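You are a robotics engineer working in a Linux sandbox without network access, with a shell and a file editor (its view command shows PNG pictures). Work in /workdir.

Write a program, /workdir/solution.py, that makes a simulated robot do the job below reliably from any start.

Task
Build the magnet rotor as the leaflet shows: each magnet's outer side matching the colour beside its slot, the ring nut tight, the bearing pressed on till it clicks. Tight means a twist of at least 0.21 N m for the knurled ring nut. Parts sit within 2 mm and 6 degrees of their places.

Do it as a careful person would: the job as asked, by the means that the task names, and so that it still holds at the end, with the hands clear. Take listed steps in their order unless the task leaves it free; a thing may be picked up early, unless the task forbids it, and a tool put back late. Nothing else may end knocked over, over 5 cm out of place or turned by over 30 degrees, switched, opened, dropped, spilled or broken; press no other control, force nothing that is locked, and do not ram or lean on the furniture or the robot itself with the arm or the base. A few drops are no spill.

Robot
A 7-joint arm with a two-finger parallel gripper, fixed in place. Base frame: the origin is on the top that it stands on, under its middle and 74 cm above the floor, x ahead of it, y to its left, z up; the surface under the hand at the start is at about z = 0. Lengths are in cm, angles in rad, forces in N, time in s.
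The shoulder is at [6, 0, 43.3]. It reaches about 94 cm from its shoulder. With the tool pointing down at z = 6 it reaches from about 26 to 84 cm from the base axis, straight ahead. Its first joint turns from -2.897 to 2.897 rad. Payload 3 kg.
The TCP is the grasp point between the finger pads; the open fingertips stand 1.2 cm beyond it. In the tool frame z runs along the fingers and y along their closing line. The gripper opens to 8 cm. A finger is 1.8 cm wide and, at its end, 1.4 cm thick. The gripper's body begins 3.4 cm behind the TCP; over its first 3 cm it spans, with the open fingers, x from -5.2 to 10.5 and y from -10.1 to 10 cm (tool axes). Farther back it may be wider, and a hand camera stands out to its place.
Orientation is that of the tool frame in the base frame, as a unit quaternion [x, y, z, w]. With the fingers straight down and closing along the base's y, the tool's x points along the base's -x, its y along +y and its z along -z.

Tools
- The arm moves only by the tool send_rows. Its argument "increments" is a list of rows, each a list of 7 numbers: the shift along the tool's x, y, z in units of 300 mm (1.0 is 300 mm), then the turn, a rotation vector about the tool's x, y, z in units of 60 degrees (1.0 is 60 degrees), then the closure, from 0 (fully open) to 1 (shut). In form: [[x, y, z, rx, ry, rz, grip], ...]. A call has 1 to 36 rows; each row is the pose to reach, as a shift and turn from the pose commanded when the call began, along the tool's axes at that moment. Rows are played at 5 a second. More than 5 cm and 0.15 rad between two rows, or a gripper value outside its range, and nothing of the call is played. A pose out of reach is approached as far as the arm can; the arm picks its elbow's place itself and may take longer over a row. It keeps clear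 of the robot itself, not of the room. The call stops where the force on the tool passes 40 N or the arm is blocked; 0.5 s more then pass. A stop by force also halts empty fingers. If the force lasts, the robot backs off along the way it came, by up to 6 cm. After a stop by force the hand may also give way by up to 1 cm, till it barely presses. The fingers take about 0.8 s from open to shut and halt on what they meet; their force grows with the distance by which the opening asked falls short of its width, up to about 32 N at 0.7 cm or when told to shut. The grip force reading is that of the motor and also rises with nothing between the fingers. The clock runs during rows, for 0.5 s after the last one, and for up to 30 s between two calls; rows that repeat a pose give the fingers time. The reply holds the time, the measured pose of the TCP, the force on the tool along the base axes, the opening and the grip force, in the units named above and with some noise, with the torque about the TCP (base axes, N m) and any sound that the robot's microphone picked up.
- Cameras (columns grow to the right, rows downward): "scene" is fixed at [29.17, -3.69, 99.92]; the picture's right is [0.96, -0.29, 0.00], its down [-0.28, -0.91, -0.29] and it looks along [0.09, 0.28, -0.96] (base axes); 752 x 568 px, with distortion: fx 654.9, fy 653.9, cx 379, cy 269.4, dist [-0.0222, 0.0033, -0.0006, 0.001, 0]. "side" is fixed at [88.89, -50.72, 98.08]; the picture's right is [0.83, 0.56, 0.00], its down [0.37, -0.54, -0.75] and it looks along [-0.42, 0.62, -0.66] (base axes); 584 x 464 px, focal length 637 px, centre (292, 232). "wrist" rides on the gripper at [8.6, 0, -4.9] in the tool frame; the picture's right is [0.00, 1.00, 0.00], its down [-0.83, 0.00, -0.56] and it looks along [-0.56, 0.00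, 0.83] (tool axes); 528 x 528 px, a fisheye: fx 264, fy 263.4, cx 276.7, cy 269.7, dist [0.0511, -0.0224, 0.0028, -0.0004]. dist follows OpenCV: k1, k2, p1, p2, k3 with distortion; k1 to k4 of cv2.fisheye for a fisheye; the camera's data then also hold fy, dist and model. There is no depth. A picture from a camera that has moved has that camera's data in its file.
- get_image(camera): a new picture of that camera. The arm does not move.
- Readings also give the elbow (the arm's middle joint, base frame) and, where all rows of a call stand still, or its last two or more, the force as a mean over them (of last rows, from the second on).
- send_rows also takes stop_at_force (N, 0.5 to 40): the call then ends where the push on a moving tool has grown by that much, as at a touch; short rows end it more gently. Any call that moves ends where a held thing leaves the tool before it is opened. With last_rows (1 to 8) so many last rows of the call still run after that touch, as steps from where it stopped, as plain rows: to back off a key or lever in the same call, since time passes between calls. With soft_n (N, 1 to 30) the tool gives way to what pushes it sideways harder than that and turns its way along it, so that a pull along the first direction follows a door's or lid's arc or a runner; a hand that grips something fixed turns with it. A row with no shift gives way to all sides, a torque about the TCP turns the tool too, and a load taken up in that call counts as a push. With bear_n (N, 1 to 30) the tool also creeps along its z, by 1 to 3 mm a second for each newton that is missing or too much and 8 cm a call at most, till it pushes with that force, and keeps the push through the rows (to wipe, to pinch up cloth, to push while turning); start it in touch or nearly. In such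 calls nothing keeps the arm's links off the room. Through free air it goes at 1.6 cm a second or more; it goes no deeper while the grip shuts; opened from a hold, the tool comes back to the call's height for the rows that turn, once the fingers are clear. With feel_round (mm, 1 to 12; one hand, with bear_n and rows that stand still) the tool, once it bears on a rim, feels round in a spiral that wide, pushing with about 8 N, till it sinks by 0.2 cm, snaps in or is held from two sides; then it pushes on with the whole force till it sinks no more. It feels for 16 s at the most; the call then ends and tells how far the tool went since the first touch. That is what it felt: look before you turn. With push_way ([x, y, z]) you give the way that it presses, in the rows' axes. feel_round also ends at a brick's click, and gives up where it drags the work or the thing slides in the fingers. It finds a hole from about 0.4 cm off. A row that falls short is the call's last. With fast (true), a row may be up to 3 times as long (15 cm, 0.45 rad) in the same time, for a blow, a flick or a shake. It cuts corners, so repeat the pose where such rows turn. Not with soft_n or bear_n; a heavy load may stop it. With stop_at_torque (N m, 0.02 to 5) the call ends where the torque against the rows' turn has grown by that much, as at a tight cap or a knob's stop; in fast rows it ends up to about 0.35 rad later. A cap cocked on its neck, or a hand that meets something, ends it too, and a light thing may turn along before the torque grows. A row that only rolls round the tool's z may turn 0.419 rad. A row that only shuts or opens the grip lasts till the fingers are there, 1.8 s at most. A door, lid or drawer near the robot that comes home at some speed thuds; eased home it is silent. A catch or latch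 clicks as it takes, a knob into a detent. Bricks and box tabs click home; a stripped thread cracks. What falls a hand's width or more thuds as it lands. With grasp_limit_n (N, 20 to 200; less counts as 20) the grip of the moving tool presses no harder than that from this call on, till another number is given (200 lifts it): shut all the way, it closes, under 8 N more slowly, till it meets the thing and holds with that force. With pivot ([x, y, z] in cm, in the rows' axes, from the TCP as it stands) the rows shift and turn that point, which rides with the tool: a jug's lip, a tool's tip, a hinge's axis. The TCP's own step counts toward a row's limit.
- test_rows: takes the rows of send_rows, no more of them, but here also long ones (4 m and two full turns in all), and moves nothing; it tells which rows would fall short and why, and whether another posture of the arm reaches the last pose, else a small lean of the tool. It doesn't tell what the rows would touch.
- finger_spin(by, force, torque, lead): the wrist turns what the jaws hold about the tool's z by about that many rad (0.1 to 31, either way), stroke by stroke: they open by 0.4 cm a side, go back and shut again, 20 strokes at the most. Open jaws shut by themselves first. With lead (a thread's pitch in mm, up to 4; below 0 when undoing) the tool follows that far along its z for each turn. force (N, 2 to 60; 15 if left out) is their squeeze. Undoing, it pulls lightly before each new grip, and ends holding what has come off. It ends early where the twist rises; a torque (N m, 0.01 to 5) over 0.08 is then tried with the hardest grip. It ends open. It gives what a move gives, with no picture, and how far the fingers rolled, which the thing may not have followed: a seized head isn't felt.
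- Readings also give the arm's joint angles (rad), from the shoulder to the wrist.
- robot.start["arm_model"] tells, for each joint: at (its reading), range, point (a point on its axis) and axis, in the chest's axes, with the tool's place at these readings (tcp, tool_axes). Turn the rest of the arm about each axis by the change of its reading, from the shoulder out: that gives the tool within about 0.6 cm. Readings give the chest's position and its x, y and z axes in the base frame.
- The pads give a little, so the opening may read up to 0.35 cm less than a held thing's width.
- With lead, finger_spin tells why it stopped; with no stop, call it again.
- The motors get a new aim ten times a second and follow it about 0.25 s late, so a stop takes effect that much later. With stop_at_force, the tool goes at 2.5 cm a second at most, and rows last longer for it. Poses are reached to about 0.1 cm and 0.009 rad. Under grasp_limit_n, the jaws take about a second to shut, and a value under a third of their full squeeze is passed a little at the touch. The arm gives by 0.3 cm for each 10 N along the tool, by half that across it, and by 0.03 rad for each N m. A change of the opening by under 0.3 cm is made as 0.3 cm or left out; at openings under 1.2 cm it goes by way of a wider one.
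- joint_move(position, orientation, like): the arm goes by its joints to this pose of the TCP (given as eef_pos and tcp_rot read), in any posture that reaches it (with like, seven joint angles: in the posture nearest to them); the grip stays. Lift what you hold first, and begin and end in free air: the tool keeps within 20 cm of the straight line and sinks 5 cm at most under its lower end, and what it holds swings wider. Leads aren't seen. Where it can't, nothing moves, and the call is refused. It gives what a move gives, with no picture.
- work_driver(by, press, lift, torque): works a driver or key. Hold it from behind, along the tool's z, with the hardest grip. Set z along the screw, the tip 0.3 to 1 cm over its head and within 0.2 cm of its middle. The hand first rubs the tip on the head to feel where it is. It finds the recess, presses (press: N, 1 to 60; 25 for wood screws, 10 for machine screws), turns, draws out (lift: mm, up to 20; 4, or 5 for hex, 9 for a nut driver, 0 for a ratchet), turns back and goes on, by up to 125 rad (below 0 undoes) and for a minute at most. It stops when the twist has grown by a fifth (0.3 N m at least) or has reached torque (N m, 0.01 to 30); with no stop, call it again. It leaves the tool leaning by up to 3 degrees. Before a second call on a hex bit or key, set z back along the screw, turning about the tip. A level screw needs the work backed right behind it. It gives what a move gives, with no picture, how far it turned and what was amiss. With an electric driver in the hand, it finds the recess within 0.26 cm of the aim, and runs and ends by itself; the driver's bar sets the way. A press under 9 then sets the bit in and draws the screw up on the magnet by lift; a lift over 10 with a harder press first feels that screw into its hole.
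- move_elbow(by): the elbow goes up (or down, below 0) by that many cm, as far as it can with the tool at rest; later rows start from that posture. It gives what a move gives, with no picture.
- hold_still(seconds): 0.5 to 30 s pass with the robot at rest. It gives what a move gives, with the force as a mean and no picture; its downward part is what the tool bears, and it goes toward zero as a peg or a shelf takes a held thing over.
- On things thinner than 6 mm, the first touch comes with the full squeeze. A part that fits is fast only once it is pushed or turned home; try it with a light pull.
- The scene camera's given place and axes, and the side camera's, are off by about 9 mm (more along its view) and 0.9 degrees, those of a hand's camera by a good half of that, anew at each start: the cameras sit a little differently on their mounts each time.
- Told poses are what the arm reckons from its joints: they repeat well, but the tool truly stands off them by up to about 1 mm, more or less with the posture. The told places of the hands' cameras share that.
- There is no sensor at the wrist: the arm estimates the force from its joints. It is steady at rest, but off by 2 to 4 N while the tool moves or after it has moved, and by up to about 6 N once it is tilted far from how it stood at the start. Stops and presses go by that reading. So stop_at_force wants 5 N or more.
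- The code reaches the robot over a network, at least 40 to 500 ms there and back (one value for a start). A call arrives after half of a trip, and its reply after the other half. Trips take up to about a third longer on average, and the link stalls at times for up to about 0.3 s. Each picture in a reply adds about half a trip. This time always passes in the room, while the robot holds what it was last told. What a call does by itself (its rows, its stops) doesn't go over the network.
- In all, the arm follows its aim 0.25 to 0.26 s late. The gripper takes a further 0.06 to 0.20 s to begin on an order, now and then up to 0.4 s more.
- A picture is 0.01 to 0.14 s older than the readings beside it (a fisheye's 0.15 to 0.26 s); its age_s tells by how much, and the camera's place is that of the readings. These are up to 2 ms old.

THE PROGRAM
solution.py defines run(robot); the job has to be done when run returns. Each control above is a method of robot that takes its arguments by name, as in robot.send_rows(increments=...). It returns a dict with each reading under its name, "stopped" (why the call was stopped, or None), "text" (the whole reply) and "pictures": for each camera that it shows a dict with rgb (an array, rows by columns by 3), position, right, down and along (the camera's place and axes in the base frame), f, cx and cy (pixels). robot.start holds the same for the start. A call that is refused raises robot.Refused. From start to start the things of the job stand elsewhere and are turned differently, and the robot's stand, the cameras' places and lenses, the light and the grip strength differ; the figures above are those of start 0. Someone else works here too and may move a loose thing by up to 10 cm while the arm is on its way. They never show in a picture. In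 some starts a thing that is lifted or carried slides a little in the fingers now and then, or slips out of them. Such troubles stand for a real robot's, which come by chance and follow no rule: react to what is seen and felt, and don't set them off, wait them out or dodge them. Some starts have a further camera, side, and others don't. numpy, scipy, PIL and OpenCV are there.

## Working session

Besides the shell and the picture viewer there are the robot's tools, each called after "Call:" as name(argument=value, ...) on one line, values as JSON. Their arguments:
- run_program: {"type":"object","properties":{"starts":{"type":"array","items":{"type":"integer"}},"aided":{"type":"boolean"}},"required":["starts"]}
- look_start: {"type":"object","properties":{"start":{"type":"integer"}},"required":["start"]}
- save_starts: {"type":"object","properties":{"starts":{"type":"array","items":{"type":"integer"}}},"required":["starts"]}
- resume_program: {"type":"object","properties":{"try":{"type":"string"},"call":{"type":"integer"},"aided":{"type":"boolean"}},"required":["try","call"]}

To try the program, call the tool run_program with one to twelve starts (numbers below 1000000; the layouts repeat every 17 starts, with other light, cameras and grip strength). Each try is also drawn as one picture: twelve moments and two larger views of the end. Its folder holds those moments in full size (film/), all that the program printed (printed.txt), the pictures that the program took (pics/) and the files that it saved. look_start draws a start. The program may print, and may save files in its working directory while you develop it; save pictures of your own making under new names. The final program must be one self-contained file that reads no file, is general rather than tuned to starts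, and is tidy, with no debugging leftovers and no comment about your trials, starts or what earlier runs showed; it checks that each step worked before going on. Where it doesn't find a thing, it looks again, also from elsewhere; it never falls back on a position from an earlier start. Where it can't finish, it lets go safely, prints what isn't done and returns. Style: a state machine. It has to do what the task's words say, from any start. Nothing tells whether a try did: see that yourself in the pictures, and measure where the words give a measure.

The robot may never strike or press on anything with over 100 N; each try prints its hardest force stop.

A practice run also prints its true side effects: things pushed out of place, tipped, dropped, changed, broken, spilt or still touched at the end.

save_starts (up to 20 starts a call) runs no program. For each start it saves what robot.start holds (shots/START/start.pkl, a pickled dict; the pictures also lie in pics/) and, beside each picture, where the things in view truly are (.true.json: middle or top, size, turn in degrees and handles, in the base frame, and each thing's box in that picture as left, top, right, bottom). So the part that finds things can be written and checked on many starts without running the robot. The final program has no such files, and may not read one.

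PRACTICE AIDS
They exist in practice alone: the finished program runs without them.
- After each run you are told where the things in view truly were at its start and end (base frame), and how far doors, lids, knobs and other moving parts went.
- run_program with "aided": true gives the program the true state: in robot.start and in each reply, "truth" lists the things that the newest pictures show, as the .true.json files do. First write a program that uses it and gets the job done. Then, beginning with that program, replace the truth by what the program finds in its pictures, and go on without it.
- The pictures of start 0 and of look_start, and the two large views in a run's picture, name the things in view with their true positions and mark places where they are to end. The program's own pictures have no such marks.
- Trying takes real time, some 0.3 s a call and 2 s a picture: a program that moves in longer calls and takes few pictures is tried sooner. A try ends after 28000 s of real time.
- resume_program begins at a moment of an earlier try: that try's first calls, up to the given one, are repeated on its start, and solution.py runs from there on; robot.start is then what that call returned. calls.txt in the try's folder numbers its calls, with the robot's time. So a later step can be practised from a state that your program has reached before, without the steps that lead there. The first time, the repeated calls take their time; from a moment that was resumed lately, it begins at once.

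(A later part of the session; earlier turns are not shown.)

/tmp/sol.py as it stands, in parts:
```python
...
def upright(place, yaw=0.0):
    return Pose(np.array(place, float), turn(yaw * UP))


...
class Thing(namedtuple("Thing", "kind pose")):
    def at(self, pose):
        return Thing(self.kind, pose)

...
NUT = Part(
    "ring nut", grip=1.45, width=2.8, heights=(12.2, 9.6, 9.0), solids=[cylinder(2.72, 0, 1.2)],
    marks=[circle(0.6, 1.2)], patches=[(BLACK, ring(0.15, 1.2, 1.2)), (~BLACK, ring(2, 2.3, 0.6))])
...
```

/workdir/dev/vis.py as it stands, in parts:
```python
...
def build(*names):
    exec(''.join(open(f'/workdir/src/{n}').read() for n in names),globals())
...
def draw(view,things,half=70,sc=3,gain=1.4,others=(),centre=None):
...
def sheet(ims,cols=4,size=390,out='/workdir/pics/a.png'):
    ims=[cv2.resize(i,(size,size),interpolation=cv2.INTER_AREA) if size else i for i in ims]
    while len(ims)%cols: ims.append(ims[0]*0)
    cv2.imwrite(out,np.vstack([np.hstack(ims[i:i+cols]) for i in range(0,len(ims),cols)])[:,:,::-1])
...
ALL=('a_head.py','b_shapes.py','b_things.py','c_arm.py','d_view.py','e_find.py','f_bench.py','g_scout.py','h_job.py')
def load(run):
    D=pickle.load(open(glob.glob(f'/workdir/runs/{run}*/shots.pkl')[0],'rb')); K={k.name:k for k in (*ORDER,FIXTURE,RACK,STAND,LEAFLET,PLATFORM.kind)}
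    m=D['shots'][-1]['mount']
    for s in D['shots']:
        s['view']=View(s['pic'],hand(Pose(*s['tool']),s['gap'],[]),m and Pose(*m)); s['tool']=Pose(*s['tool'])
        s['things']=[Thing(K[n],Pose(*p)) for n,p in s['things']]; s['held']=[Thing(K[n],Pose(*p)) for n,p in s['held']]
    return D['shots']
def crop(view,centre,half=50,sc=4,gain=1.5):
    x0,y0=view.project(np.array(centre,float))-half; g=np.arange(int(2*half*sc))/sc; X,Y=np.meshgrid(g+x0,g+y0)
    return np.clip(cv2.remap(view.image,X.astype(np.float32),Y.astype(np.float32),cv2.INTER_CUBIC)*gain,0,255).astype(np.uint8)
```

```bash
cd /workdir; cat > dev/show.sh <<'E'
#!/bin/bash
# show.sh run from-pattern lines
f=$(ls -d /workdir/runs/$1*|head -1)/log.txt
sed -n "/$2/,\$p" $f | grep -v "^\[choose\|^\[accept\|^\[recover" | sed -e "s/stopped: stopped in row/STOP/; s/: the force on the tool changed.*/ force/; s/send_rows //; s/{'stop_at_force': 8}/touch/; s/; the commanded.*//; s/ cpu[0-9]*//; s/dyaw -\?0 tilt 0//; s/  */ /g" | awk '/^ shot/{printf "s%s",$2; next} {print}' | cut -c1-170 | head -${3:-60}
E
chmod +x dev/show.sh; grep -c . runs/014_start10/log.txt; grep -h "height\|touch\|STOP\|stopped" runs/014_start10/log.txt | cut -c1-120 | head -24; dev/show.sh 014_start10 '^.approach. plate' 85
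```

```text
323
    #48 t121 send_rows {'stop_at_force': 8} p [52.32, -4.17, 13.43] F [0.4, 1.7, -2.4] gap 1.01 stopped: stopped in row 
  height 1.267545417634129 at [52.32 -4.23  1.2 ] err [ 0.02  0.07 -0.07] dyaw -0 tilt 0
  height 5.245205257297666 at [52.24 -4.28  5.2 ] err [-0.06 -0.08  0.  ] dyaw 0 tilt 0
  height 5.2 at [50.33 -4.75  5.2 ] err [ 0.03  0.05 -0.05] dyaw 0 tilt 0
    #136 t266 send_rows {'stop_at_force': 8} p [54.14, -3.65, 11.39] F [-1.0, 1.2, 1.3] gap 1.51 stopped: stopped in row
  height 5.3500000000000005 at [54.28 -3.66  5.2 ] err [-0.02 -0.06 -0.05] dyaw -1 tilt 0
    #168 t307 send_rows {'stop_at_force': 8} p [53.52, -5.53, 11.41] F [-0.6, 0.6, 0.9] gap 1.51 stopped: stopped in row
  height 5.3500000000000005 at [53.74 -5.63  5.2 ] err [-0.06  0.07 -0.05] dyaw 1 tilt 0
  height 5.2 at [50.79 -2.8   5.2 ] err [-0.01 -0.1  -0.05] dyaw -0 tilt 0
  height 5.2 at [51.75 -6.19  5.2 ] err [-0.05  0.01 -0.05] dyaw -0 tilt 0
  height 5.2 at [52.77 -2.25  5.2 ] err [-0.03 -0.15 -0.05] dyaw -1 tilt 0
  height 8.242987991787349 at [52.33 -4.21  8.2 ] err [0.03 0.09 0.  ] dyaw -0 tilt 0
  height 9.38994996602271 at [52.32 -4.24  9.  ] err [ 0.02  0.06 -0.6 ] dyaw 0 tilt 0
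    #331 t684 finger_spin {'by': 25, 'force': 15, 'torque': 0.3, 'lead': 1.0} p [52.2, -4.28, 10.62] F [-0.7, 2.5, -1.4]
  height 8.741629295164852 at [52.48 -4.22  9.  ] err [0.18 0.08 0.  ] dyaw -0 tilt 0
    #351 t711 send_rows {'stop_at_force': 8} p [52.28, -4.32, 13.24] F [-0.8, 0.7, -0.4] gap 2.48 stopped: stopped in ro
    #357 t718 send_rows {'stop_at_force': 8} p [52.4, -4.32, 13.33] F [0.1, 2.4, 0.9] gap 2.48 stopped: stopped in row 6
    #364 t725 send_rows {'stop_at_force': 8} p [52.05, -4.25, 13.68] F [0.1, 0.2, 1.1] gap 2.48 stopped: stopped in row 
    #371 t733 send_rows {'stop_at_force': 8} p [52.32, -4.34, 13.34] F [0.1, 2.0, 1.2] gap 2.48 stopped: stopped in row 
    #378 t741 send_rows {'stop_at_force': 8} p [52.35, -4.23, 13.35] F [0.5, -0.3, -0.2] gap 2.48 stopped: stopped in ro
    #385 t748 send_rows {'stop_at_force': 8} p [52.53, -4.41, 13.42] F [0.4, 0.3, 1.1] gap 2.48 stopped: stopped in row 
    #388 t752 send_rows {'stop_at_force': 8} p [52.03, -4.21, 13.7] F [-1.5, 0.7, -0.2] gap 2.48 stopped: stopped in row
[approach] plate 8 t420 call 255 p [51.84 -5.59 17.54] yaw 75 lean -0.00 gap 2.41
s49 refit plate n1 q 0.86 like 1.00 moved [-0.06 -0.03 0. ] at [37. 13.34 0. ] err [ 0. -0.06 0. ] 
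s50 refit plate n2 q 0.79 like 1.00 moved [-0. 0.01 0. ] at [37. 13.35 0. ] err [-0. -0.05 0. ] 
[grasp] plate 8 t432 call 260 p [37.03 13.35 5.48] yaw -150 lean -0.20 gap 7.09
 #266 t440 touch p [36.98, 13.39, 1.52] F [-0.4, 1.4, -0.9] gap 7.09
[carry] plate 8 t445 call 269 p [36.95 13.37 3.54] yaw -150 lean -0.20 gap 5.58
s51 refit plate n1 q 0.70 like 1.00 moved [-0.04 0.05 0. ] at [52.29 -4.16 13.7 ] err [-0.11 0.04 -0. ] 
 base shaft n1 top [52.33 -4.21 12.06] moved [0. 0. 0.] at [52.24 -4.28 1.2 ] err [-0.01 -0.05 -0.07] KEPT
[mount] plate 8 t450 call 273 p [52.32 -4.21 15.22] yaw 165 lean -0.20 gap 5.58
 #279 t460 touch p [52.34, -4.26, 9.71] F [-2.1, 2.4, -1.8] gap 5.62
[inspect] plate 8 t461 call 280 p [52.33 -4.26 9.71] yaw 165 lean -0.20 gap 6.48
s52s53 base shaft n2 top [52.31 -4.23 12.06] moved [-0.02 -0.02 0. ] at [52.24 -4.28 1.2 ] err [-0.03 -0.05 -0.07] 
 refit plate n2 q 0.84 like 0.99 moved [-0.09 -0.05 0.04] at [52.24 -4.25 8.24] err [-0.06 0.05 0.04] 
 height 8.242987991787349 at [52.33 -4.21 8.2 ] err [0.03 0.09 0. ] 
[approach] ring nut 9 t464 call 284 p [55.73 -5.22 17.48] yaw 165 lean -0.20 gap 6.48
s54 refit ring nut n1 q 0.71 like 0.97 moved [0.05 0.06 0. ] at [65.24 -3.93 0. ] err [0.04 0.07 0. ] 
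s55 refit ring nut n2 q 0.39 like 0.00 moved [-0. 0. 0.] at [65.24 -3.93 0. ] err [4.44 4.37 0. ] REJECTED
 TROUBLE the ring nut is not where it was
[search] ring nut 9 t473 call 290 p [65.12 -4.03 16.97] yaw 150 lean 0.00 gap 4.18
s56s57 sightings ring nut n2 [0.79, 0.23, 0.18] at [60.77 -8.27 -0.02] err [-0.03 0.03 -0.02] 
[approach] ring nut 9 t480 call 295 p [67.02 -1.51 17.01] yaw -127 lean -0.00 gap 7.99
s58 refit ring nut n1 q 0.67 like 1.00 moved [-0.09 -0.02 0. ] at [60.68 -8.29 0. ] err [-0.12 0.01 0. ] 
s59 refit ring nut n2 q 0.59 like 0.98 moved [ 0.06 -0.03 0. ] at [60.73 -8.32 0. ] err [-0.07 -0.02 0. ] 
[grasp] ring nut 9 t486 call 300 p [60.74 -8.26 5.43] yaw -165 lean 0.00 gap 4.18
 #302 t490 touch p [60.68, -8.35, 1.48] F [0.7, 1.7, 0.3] gap 4.18
[carry] ring nut 9 t498 call 308 p [60.69 -8.34 3.41] yaw -165 lean 0.00 gap 2.7
s60 refit ring nut n1 q 0.58 like 0.96 moved [ 0.06 -0.02 0. ] at [52.34 -4.22 13.71] err [ 0.04 -0.02 0.01] 
 base shaft n1 top [52.32 -4.24 12.06] moved [ 0.01 -0.01 -0. ] at [52.24 -4.28 1.2 ] err [-0.02 -0.06 -0.07] 
[mount] ring nut 9 t502 call 312 p [52.24 -4.2 15.19] yaw 180 lean -0.00 gap 2.7
 #318 t511 touch p [52.21, -4.25, 11.08] F [-0.4, 0.1, 1.2] gap 2.7
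[inspect] ring nut 9 t513 call 319 p [52.21 -4.25 11.08] yaw 180 lean 0.01 gap 3.6
s61s62 base shaft n2 top [52.29 -4.24 12.06] moved [-0.02 -0.01 0. ] at [52.24 -4.28 1.2 ] err [-0.03 0.04 -0.07] 
 refit ring nut n2 q 0.59 like 0.88 moved [0.16 0.01 0.39] at [52.48 -4.22 9.39] err [ 0.18 0.08 -0.21] 
 height 9.38994996602271 at [52.32 -4.24 9. ] err [ 0.02 0.06 -0.6 ] 
[tighten] ring nut 9 t516 call 323 p [55.7 -4.23 17.5 ] yaw 180 lean 0.01 gap 3.6
 #328 t523 touch p [52.28, -4.21, 11.07] F [-1.5, 0.3, 0.2] gap 4.21
 #329 t587 finger_spin {'by': 25, 'force': 15, 'torque': 0.3, 'lead': 1.0} p [52.18, -4.3, 10.83] F [-1.0, 0.1, -0.1] gap 4.21 fingers rolled: 18.151
 #330 t648 finger_spin {'by': 25, 'force': 15, 'torque': 0.3, 'lead': 1.0} p [52.2, -4.32, 10.59] F [-0.8, 0.9, -2.2] gap 4.21 fingers rolled: 15.533
 #331 t684 finger_spin {'by': 25, 'force': 15, 'torque': 0.3, 'lead': 1.0} p [52.2, -4.28, 10.62] F [-0.7, 2.5, -1.4] gap 4.18 stopped: the twist at the wrist rose to the
[inspect] ring nut 9 t684 call 331 p [52.2 -4.28 10.62] yaw 149 lean 0.00 gap 4.18
s63s64 base shaft n2 top [52.29 -4.28 12.06] moved [-0.01 -0.04 0. ] at [52.24 -4.28 1.2 ] err [-0.04 0.02 -0.07] 
 refit ring nut n2 q 0.57 like 0.89 moved [-0.03 -0.13 -0.26] at [52.44 -4.35 8.74] err [ 0.14 -0.05 -0.26] 
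 height 8.741629295164852 at [52.48 -4.22 9. ] err [0.18 0.08 0. ] 
[approach] bearing 10 t687 call 335 p [55.26 -6.06 17.56] yaw 149 lean 0.00 gap 4.18
s65 refit bearing n1 q 0.86 like 1.00 moved [-0.01 -0.05 0. ] at [73.9 -4.18 0. ] err [-0.1 -0.08 0. ] 
s66 refit bearing n2 q 0.81 like 1.00 moved [-0.01 0.01 0. ] at [73.89 -4.17 0. ] err [-0.11 -0.07 0. ] 
[grasp] bearing 10 t693 call 340 p [73.92 -4.12 5.28] yaw -150 lean 0.00 gap 3.89
 #342 t698 touch p [73.9, -4.15, 1.36] F [-0.2, 0.7, 0.8] gap 3.89
[carry] bearing 10 t702 call 345 p [73.85 -4.13 3.36] yaw -150 lean 0.00 gap 2.48
s67 refit bearing n1 q 0.63 like 0.31 moved [0.07 0.01 0. ] at [52.34 -4.3 13.71] err [-0.06 -0. 0.01] 
 base shaft n1 top [52.3 -4.28 12.06] moved [ 0.01 0.01 -0. ] at [52.24 -4.28 1.2 ] err [-0.03 0.02 -0.07] 
[mount] bearing 10 t707 call 349 p [52.29 -4.31 15.08] yaw 165 lean -0.00 gap 2.48
 #351 t711 touch p [52.28, -4.32, 13.24] F [-0.8, 0.7, -0.4] gap 2.48 STOP 6 force
 #357 t718 touch p [52.4, -4.32, 13.33] F [0.1, 2.4, 0.9] gap 2.48 STOP 6 force
 #364 t725 touch p [52.05, -4.25, 13.68] F [0.1, 0.2, 1.1] gap 2.48 STOP 4 force
 #371 t733 touch p [52.32, -4.34, 13.34] F [0.1, 2.0, 1.2] gap 2.48 STOP 6 force
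 #378 t741 touch p [52.35, -4.23, 13.35] F [0.5, -0.3, -0.2] gap 2.48 STOP 6 force
 #385 t748 touch p [52.53, -4.41, 13.42] F [0.4, 0.3, 1.1] gap 2.48 STOP 5 force
 #388 t752 touch p [52.03, -4.21, 13.7] F [-1.5, 0.7, -0.2] gap 2.48 STOP 4 force
 TROUBLE the bearing does not go on
[carry] bearing 10 t753 call 390 p [51.96 -4.2 17.05] yaw 165 lean 0.01 gap 2.48
s68 refit bearing n1 q 0.42 like 0.13 moved [ 0.1 -0.06 0. ] at [52.45 -4.32 13.7 ] err [ 0.05 -0.02 0. ] dyaw -0 tilt 12 REJECTED
 TROUBLE the bearing is not in the fingers as it was taken
[carry] bearing 10 t757 call 394 p [52.19 -4.28 16.98] yaw 165 lean 0.00 gap 2.48
s69 refit bearing n1 q 0.35 like 0.23 moved [-0.19 0.1 0. ] at [52.1 -4.18 13.72] err [-0.21 0.12 0.02] dyaw -0 tilt 12 REJECTED
 TROUBLE the bearing is not in the fingers as it was taken
[carry] bearing 10 t760 call 398 p [52.25 -4.28 17.01] yaw 165 lean 0.00 gap 2.48
s70 refit bearing n1 q 0.37 like 0.17 moved [-0.2 0.08 0. ] at [52.13 -4.19 13.72] err [-0.27 0.11 0.02] dyaw -0 tilt 12 REJECTED
 TROUBLE the bearing is not in the fingers as it was taken
[carry] bearing 10 t764 call 402 p [52.23 -4.31 16.98] yaw 165 lean 0.00 gap 2.48
s71 refit bearing n1 q 0.34 like 0.15 moved [-0.14 0.08 0. ] at [52.11 -4.16 13.69] err [-0.19 0.14 -0.01] dyaw -0 tilt 12 REJECTED
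 TROUBLE the bearing is not in the fingers as it was taken
[carry] bearing 10 t767 call 406 p [52.24 -4.3 17.05] yaw 165 lean 0.00 gap 2.48
s72 refit bearing n1 q 0.32 like 0.22 moved [-0.15 -0.02 0. ] at [52.11 -4.29 13.67] err [-0.19 0.01 -0.03] dyaw -0 tilt 12 REJECTED
 TROUBLE the bearing is not in the fingers as it was taken
[carry] bearing 10 t770 call 410 p [52.25 -4.3 17.1 ] yaw 165 lean 0.00 gap 2.48
s73 refit bearing n1 q 0.34 like 0.17 moved [-0.16 0.12 0. ] at [52.15 -4.19 13.66] err [-0.15 0.11 -0.04] dyaw -0 tilt 12 REJECTED
 TROUBLE the bearing is not in the fingers as it was taken
[carry] bearing 10 t774 call 414 p [52.25 -4.32 17.04] yaw 165 lean 0.00 gap 2.48
s74 refit bearing n1 q 0.36 like 0.13 moved [-0.15 0.14 0. ] at [52.12 -4.17 13.7 ] err [-0.18 0.13 0. ] dyaw -0 tilt 12 REJECTED
 TROUBLE the bearing is not in the fingers as it was taken
[carry] bearing 10 t777 call 418 p [52.23 -4.34 17.04] yaw 165 lean 0.00 gap 2.48
s75 refit bearing n1 q 0.35 like 0.18 moved [-0.21 0.1 0. ] at [52.11 -4.2 13.74] err [-0.19 0.1 0.04] dyaw -0 tilt 12 REJECTED
 TROUBLE the bearing is not in the fingers as it was taken
[give_up] bearing 10 t779 call 421 p [52.26 -4.31 15.11] yaw 165 lean 0.00 gap 2.48
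```

```bash
cd /workdir; grep -h "height\|stopped" runs/014_start1/log.txt | cut -c1-120 | head -14; dev/show.sh 014_start1/ '^.carry. magnet 6' 24
```

```text
    #47 t132 send_rows {'stop_at_force': 8} p [24.09, -34.97, 13.34] F [1.1, 0.3, -2.8] gap 1.0 stopped: stopped in row 
  height 1.331613076062672 at [ 24.11 -34.96   1.2 ] err [ 0.11  0.04 -0.07] dyaw 0 tilt 0
  height 5.188397384755798 at [ 24.08 -34.92   5.2 ] err [0.08 0.08 0.  ] dyaw 0 tilt 0
  height 5.2 at [ 24.11 -32.93   5.2 ] err [ 0.11 -0.03 -0.05] dyaw 0 tilt 0
  height 5.3500000000000005 at [ 24.15 -37.04   5.2 ] err [ 0.15  0.06 -0.05] dyaw 0 tilt 0
    #161 t320 send_rows {'stop_at_force': 8} p [22.24, -34.04, 11.24] F [-0.4, -0.5, 1.0] gap 1.52 stopped: stopped in r
    #168 t329 send_rows {'stop_at_force': 8} p [22.33, -34.06, 11.27] F [-0.1, -1.1, 0.2] gap 1.52 stopped: stopped in r
  height 5.2 at [ 22.29 -33.97   5.2 ] err [ 0.09 -0.07 -0.05] dyaw -0 tilt 0
  height 5.3500000000000005 at [ 25.88 -35.93   5.2 ] err [ 0.08  0.07 -0.05] dyaw 1 tilt 0
    #223 t412 send_rows {'stop_at_force': 8} p [25.78, -33.99, 11.28] F [-0.2, -0.2, -0.7] gap 1.52 stopped: stopped in 
  height 5.500000000000001 at [ 25.8  -33.89   5.2 ] err [ 0.    0.01 -0.05] dyaw -1 tilt 0
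    #244 t444 send_rows {'stop_at_force': 8} p [25.81, -33.91, 9.4] F [-0.3, 1.0, 0.5] gap 0.0 stopped: stopped in row 2
  height 5.500000000000001 at [ 25.81 -33.92   5.2 ] err [ 0.01 -0.02 -0.05] dyaw 0 tilt 0
    #256 t464 send_rows {'stop_at_force': 8} p [25.79, -33.96, 9.42] F [-0.5, 0.0, 1.4] gap 0.0 stopped: stopped in row sed: can't read /workdir/runs/014_start1/calls.txt/log.txt: Not a directory
```

```bash
cd /workdir; sed -i 's#^f=.*#f=$(ls -d /workdir/runs/$1 /workdir/runs/$1* 2>/dev/null|head -1)/log.txt#' dev/show.sh; grep "bear\|feel\|down" runs/010_start10/printed.txt | tail -22 | cut -c1-200; for r in 014_start10 014_start1; do dev/show.sh $r '^.carry. magnet' 200 | grep -A6 "^.carry. magnet" | grep "refit\|touch\|base\|mount" | cut -c1-120; done
```

```text
down t262.1 [52.29, -4.28, 9.53] yaw180.0 F [-0.3, 1.6, 0.3] Tz 0.08 gap 5.62 32.1 stopped in row 21: the force on the tool changed by as much  
down t289.3 [52.23, -4.23, 11.04] yaw179.9 F [-0.2, 1.4, 0.3] Tz 0.1 gap 2.7 32.3 stopped in row 16: the force on the tool changed by as much  
      bearing [52.3, -4.2, 12.9] y-130 t0
down t461.7 [52.31, -4.25, 13.41] yaw-179.9 F [-0.5, 1.4, 0.6] Tz 0.09 gap 2.48 32.3 stopped in row 4: the force on the tool changed by as much a 
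      bearing [52.3, -4.2, 12.4] y-130 t0
down t463.1 [52.34, -4.28, 13.37] yaw-179.9 F [-1.6, 1.6, 0.6] Tz 0.0 gap 2.48 31.9 stopped in row 3: the force on the tool changed by as much a 
      bearing [52.3, -4.3, 12.4] y-130 t2
down t465.7 [52.3, -4.25, 12.1] yaw179.8 F [1.0, 0.5, 1.4] Tz 0.08 gap 2.48 32.2 stopped in row 10: the force on the tool changed by as much  
      bearing [52.3, -4.2, 11.1] y-130 t1
      bearing [52.3, -4.2, 11.1] y-130 t0
s21 refit magnet n1 q 0.73 like 0.75 moved [-0. -0.01 0. ] at [50.26 -4.75 9.73] err [-0.04 -0.05 -0.02] 
 base core n1 top [52.31 -4.22 8.2 ] moved [ 0.03 -0.01 0. ] at [52.31 -4.22 5.2 ] err [ 0.01 -0.02 0. ] 
[mount] magnet 2 t225 call 105 p [50.23 -4.74 12.91] yaw -165 lean 0.00 gap 1.51
 #111 t234 touch p [50.27, -4.78, 9.7] F [-0.6, 2.1, -0.2] gap 1.51
s22s23 base core n2 top [52.28 -4.21 8.2 ] moved [-0.03 0.01 0. ] at [52.28 -4.21 5.2 ] err [-0.02 -0.01 0. ] 
s26 refit magnet n1 q 0.59 like 0.42 moved [0.24 0.04 0. ] at [54.51 -3.62 9.7 ] err [ 0.21 0.08 -0.05] 
 base core n1 top [52.3 -4.2 8.2] moved [0.03 0. 0. ] at [52.3 -4.2 5.2] err [ 0. -0. 0.] 
[mount] magnet 3 t263 call 134 p [54.29 -3.65 12.89] yaw -165 lean -0.00 gap 1.51
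 #136 t266 touch p [54.14, -3.65, 11.39] F [-1.0, 1.2, 1.3] gap 1.51 STOP 6 force
 #143 t274 touch p [54.21, -3.67, 9.8] F [1.5, 1.7, -1.1] gap 1.51
s31 refit magnet n1 q 0.65 like 0.32 moved [ 0.15 -0.06 0. ] at [53.86 -5.69 9.69] err [ 0.16 -0.09 -0.06] dyaw 1 tilt 1
 base core n1 top [52.28 -4.19 8.2 ] moved [0.02 0.01 0. ] at [52.28 -4.19 5.2 ] err [-0.02 0.01 0. ] dyaw 1 tilt 0 
[mount] magnet 4 t299 call 162 p [53.68 -5.6 12.88] yaw 136 lean 0.00 gap 1.51
 #168 t307 touch p [53.52, -5.53, 11.41] F [-0.6, 0.6, 0.9] gap 1.51 STOP 5 force
 #175 t315 touch p [53.62, -5.63, 9.79] F [1.1, 0.4, -0.5] gap 1.51
s36 refit magnet n1 q 0.67 like 0.70 moved [0.04 0.03 0. ] at [50.84 -2.73 9.72] err [ 0.04 -0.03 -0.03] dyaw 1 tilt 0 
 base core n1 top [52.26 -4.22 8.2 ] moved [ 0. -0.02 0. ] at [52.26 -4.22 5.2 ] err [-0.04 -0.02 0. ] dyaw 1 tilt 0 
[mount] magnet 5 t341 call 196 p [50.81 -2.75 12.9 ] yaw 135 lean -0.00 gap 1.51
 #202 t349 touch p [50.75, -2.79, 9.66] F [0.1, 1.8, -0.6] gap 1.51
s37s38 base core n2 top [52.25 -4.23 8.2 ] moved [-0.02 -0. 0. ] at [52.25 -4.23 5.2 ] err [-0.05 -0.03 0. ] 
s41 refit magnet n1 q 0.76 like 0.86 moved [ 0.05 -0. 0. ] at [51.78 -6.23 9.74] err [-0.02 -0.02 -0.01] 
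 base core n1 top [52.26 -4.2 8.2 ] moved [0.01 0.03 0. ] at [52.26 -4.2 5.2 ] err [-0.04 -0. -0. ] 
[mount] magnet 6 t374 call 221 p [51.73 -6.2 12.98] yaw -104 lean -0.00 gap 1.51
 #227 t383 touch p [51.69, -6.21, 9.63] F [-0.8, -0.5, 0.6] gap 1.51
s42s43 base core n2 top [52.23 -4.22 8.2 ] moved [-0.03 -0.02 0. ] at [52.23 -4.22 5.2 ] err [-0.07 -0.02 -0. ] 
s46 refit magnet n1 q 0.70 like 0.62 moved [ 0.05 -0.08 0. ] at [52.78 -2.3 9.71] err [-0.01 -0.1 -0.04] dyaw -1 tilt 0 
 base core n1 top [52.25 -4.23 8.2 ] moved [ 0.02 -0. 0. ] at [52.25 -4.23 5.2 ] err [-0.05 -0.03 -0. ] 
[mount] magnet 7 t411 call 248 p [52.75 -2.26 12.95] yaw 76 lean -0.00 gap 1.51
 #250 t415 touch p [52.74, -2.24, 9.65] F [-0.1, 1.9, -0.2] gap 1.51
s47s48 base core n2 top [52.26 -4.18 8.2 ] moved [0. 0.05 0. ] at [52.26 -4.18 5.2 ] err [-0.04 0.02 -0. ] 
s21 refit magnet n1 q 0.72 like 0.73 moved [ 0.04 -0.1 0. ] at [ 24.13 -33.01 9.71] err [ 0.13 -0.01 -0.04] dyaw 0 tilt 
 base core n1 top [ 24.12 -34.98 8.2 ] moved [ 0.04 -0.01 0. ] at [ 24.12 -34.98 5.2 ] err [0.12 0.02 0. ] 
[mount] magnet 2 t237 call 106 p [ 24.08 -32.9 12.96] yaw 90 lean 0.00 gap 1.52
 #108 t242 touch p [24.06, -32.85, 9.64] F [0.0, -1.2, -0.2] gap 1.52
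s22s23 base core n2 top [ 24.12 -34.97 8.2 ] moved [0. 0.01 0. ] at [ 24.12 -34.97 5.2 ] err [0.12 0.03 0. ] dyaw 1 tilt
s26 refit magnet n1 q 0.66 like 0.46 moved [ 0.06 -0. 0. ] at [ 24.15 -37. 9.72] err [ 0.15 0. -0.03] dyaw -0 tilt 1 
 base core n1 top [ 24.13 -34.99 8.2 ] moved [ 0.01 -0.02 0. ] at [ 24.13 -34.99 5.2 ] err [0.13 0.01 0. ] 
[mount] magnet 3 t274 call 131 p [ 24.1 -36.94 12.9 ] yaw 90 lean 0.00 gap 1.52
 #137 t284 touch p [24.13, -37.04, 9.71] F [0.9, -0.7, 0.0] gap 1.52
s27s28 base core n2 top [ 24.12 -34.96 8.2 ] moved [-0.02 0.03 0. ] at [ 24.12 -34.96 5.2 ] err [ 0.12 0.04 -0. ] 
s31 refit magnet n1 q 0.83 like 0.79 moved [0.03 0.06 0. ] at [ 22.37 -33.93 9.71] err [ 0.06 0.07 -0.04] dyaw 1 tilt 0 
 base core n1 top [ 24.08 -34.97 8.2 ] moved [-0.04 -0.01 0. ] at [ 24.08 -34.97 5.2 ] err [ 0.08 0.03 -0. ] 
[mount] magnet 4 t316 call 159 p [ 22.33 -33.98 12.92] yaw 151 lean 0.00 gap 1.52
 #161 t320 touch p [22.24, -34.04, 11.24] F [-0.4, -0.5, 1.0] gap 1.52 STOP 5 force
 #168 t329 touch p [22.33, -34.06, 11.27] F [-0.1, -1.1, 0.2] gap 1.52 STOP 5 force
 #175 t339 touch p [22.26, -33.95, 9.6] F [0.8, -0.6, -0.8] gap 1.52
s36 refit magnet n1 q 0.87 like 0.69 moved [0.11 0.03 0. ] at [ 25.97 -35.94 9.69] err [ 0.17 0.06 -0.06] 
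 base core n1 top [ 24.1 -34.92 8.2 ] moved [0.01 0.01 0. ] at [ 24.1 -34.92 5.2 ] err [ 0.1 0.08 -0. ] 
[mount] magnet 5 t367 call 194 p [ 25.87 -35.98 12.87] yaw 150 lean 0.00 gap 1.52
 #200 t376 touch p [25.83, -36.03, 9.69] F [1.2, 0.0, -0.7] gap 1.52
s37s38 base core n2 top [ 24.04 -34.92 8.2 ] moved [-0.05 0. 0. ] at [ 24.04 -34.92 5.2 ] err [ 0.04 0.08 -0. ] 
s41 refit magnet n1 q 0.73 like 0.81 moved [0.1 0.06 0. ] at [ 25.88 -33.8 9.7 ] err [ 0.08 0.1 -0.05] dyaw 1 tilt 1 
 base core n1 top [ 24.03 -34.93 8.2 ] moved [-0.01 -0.01 0. ] at [ 24.03 -34.93 5.2 ] err [ 0.03 0.07 -0. ] 
[mount] magnet 6 t405 call 219 p [ 25.77 -33.85 12.94] yaw -150 lean 0.00 gap 1.52
 #223 t412 touch p [25.78, -33.99, 11.28] F [-0.2, -0.2, -0.7] gap 1.52 STOP 6 force
 #230 t422 touch p [25.81, -33.94, 9.65] F [0.9, -1.7, 0.1] gap 1.52
```

```bash
cd /workdir; cat > /tmp/t.py <<'E'
exec(open('/workdir/dev/vis.py').read()); build(*ALL); np.set_printoptions(precision=2,suppress=True,linewidth=220)
S=load('014_start10'); ims=[]
for i in (51,60,67,68):
    s=S[i]; h=s['held'][0]; ims.append(draw(s['view'],[h],90 if i==51 else 50,4,1.5,s['things']))
for i in (61,62,63,64):
    s=S[i]; n=[t for t in s['things'] if t.kind is NUT][0]; n=n.at(upright([52.3,-4.26,9.6 if i<63 else 9.0])); ims.append(draw(s['view'],[n],45,4,1.5,[t for t in s['things'] if t.kind is not NUT]))
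S=load('014_start1/')
k=[i for i,s in enumerate(S) if s['tag']=='inspect magnet 6'][:2]
for i in [k[0]-1]+k+[k[1]+1]:
    s=S[i]; ims.append(crop(s['view'],[25.8,-33.9,8.2 if i>=k[0] else 10],45,4,1.2))
sheet(ims)
E
python /tmp/t.py
```

```text
Traceback (most recent call last):
  File "/tmp/t.py", line 7, in <module>
    S=load('014_start1/')
  File "<string>", line 62, in load
IndexError: list index out of range
```

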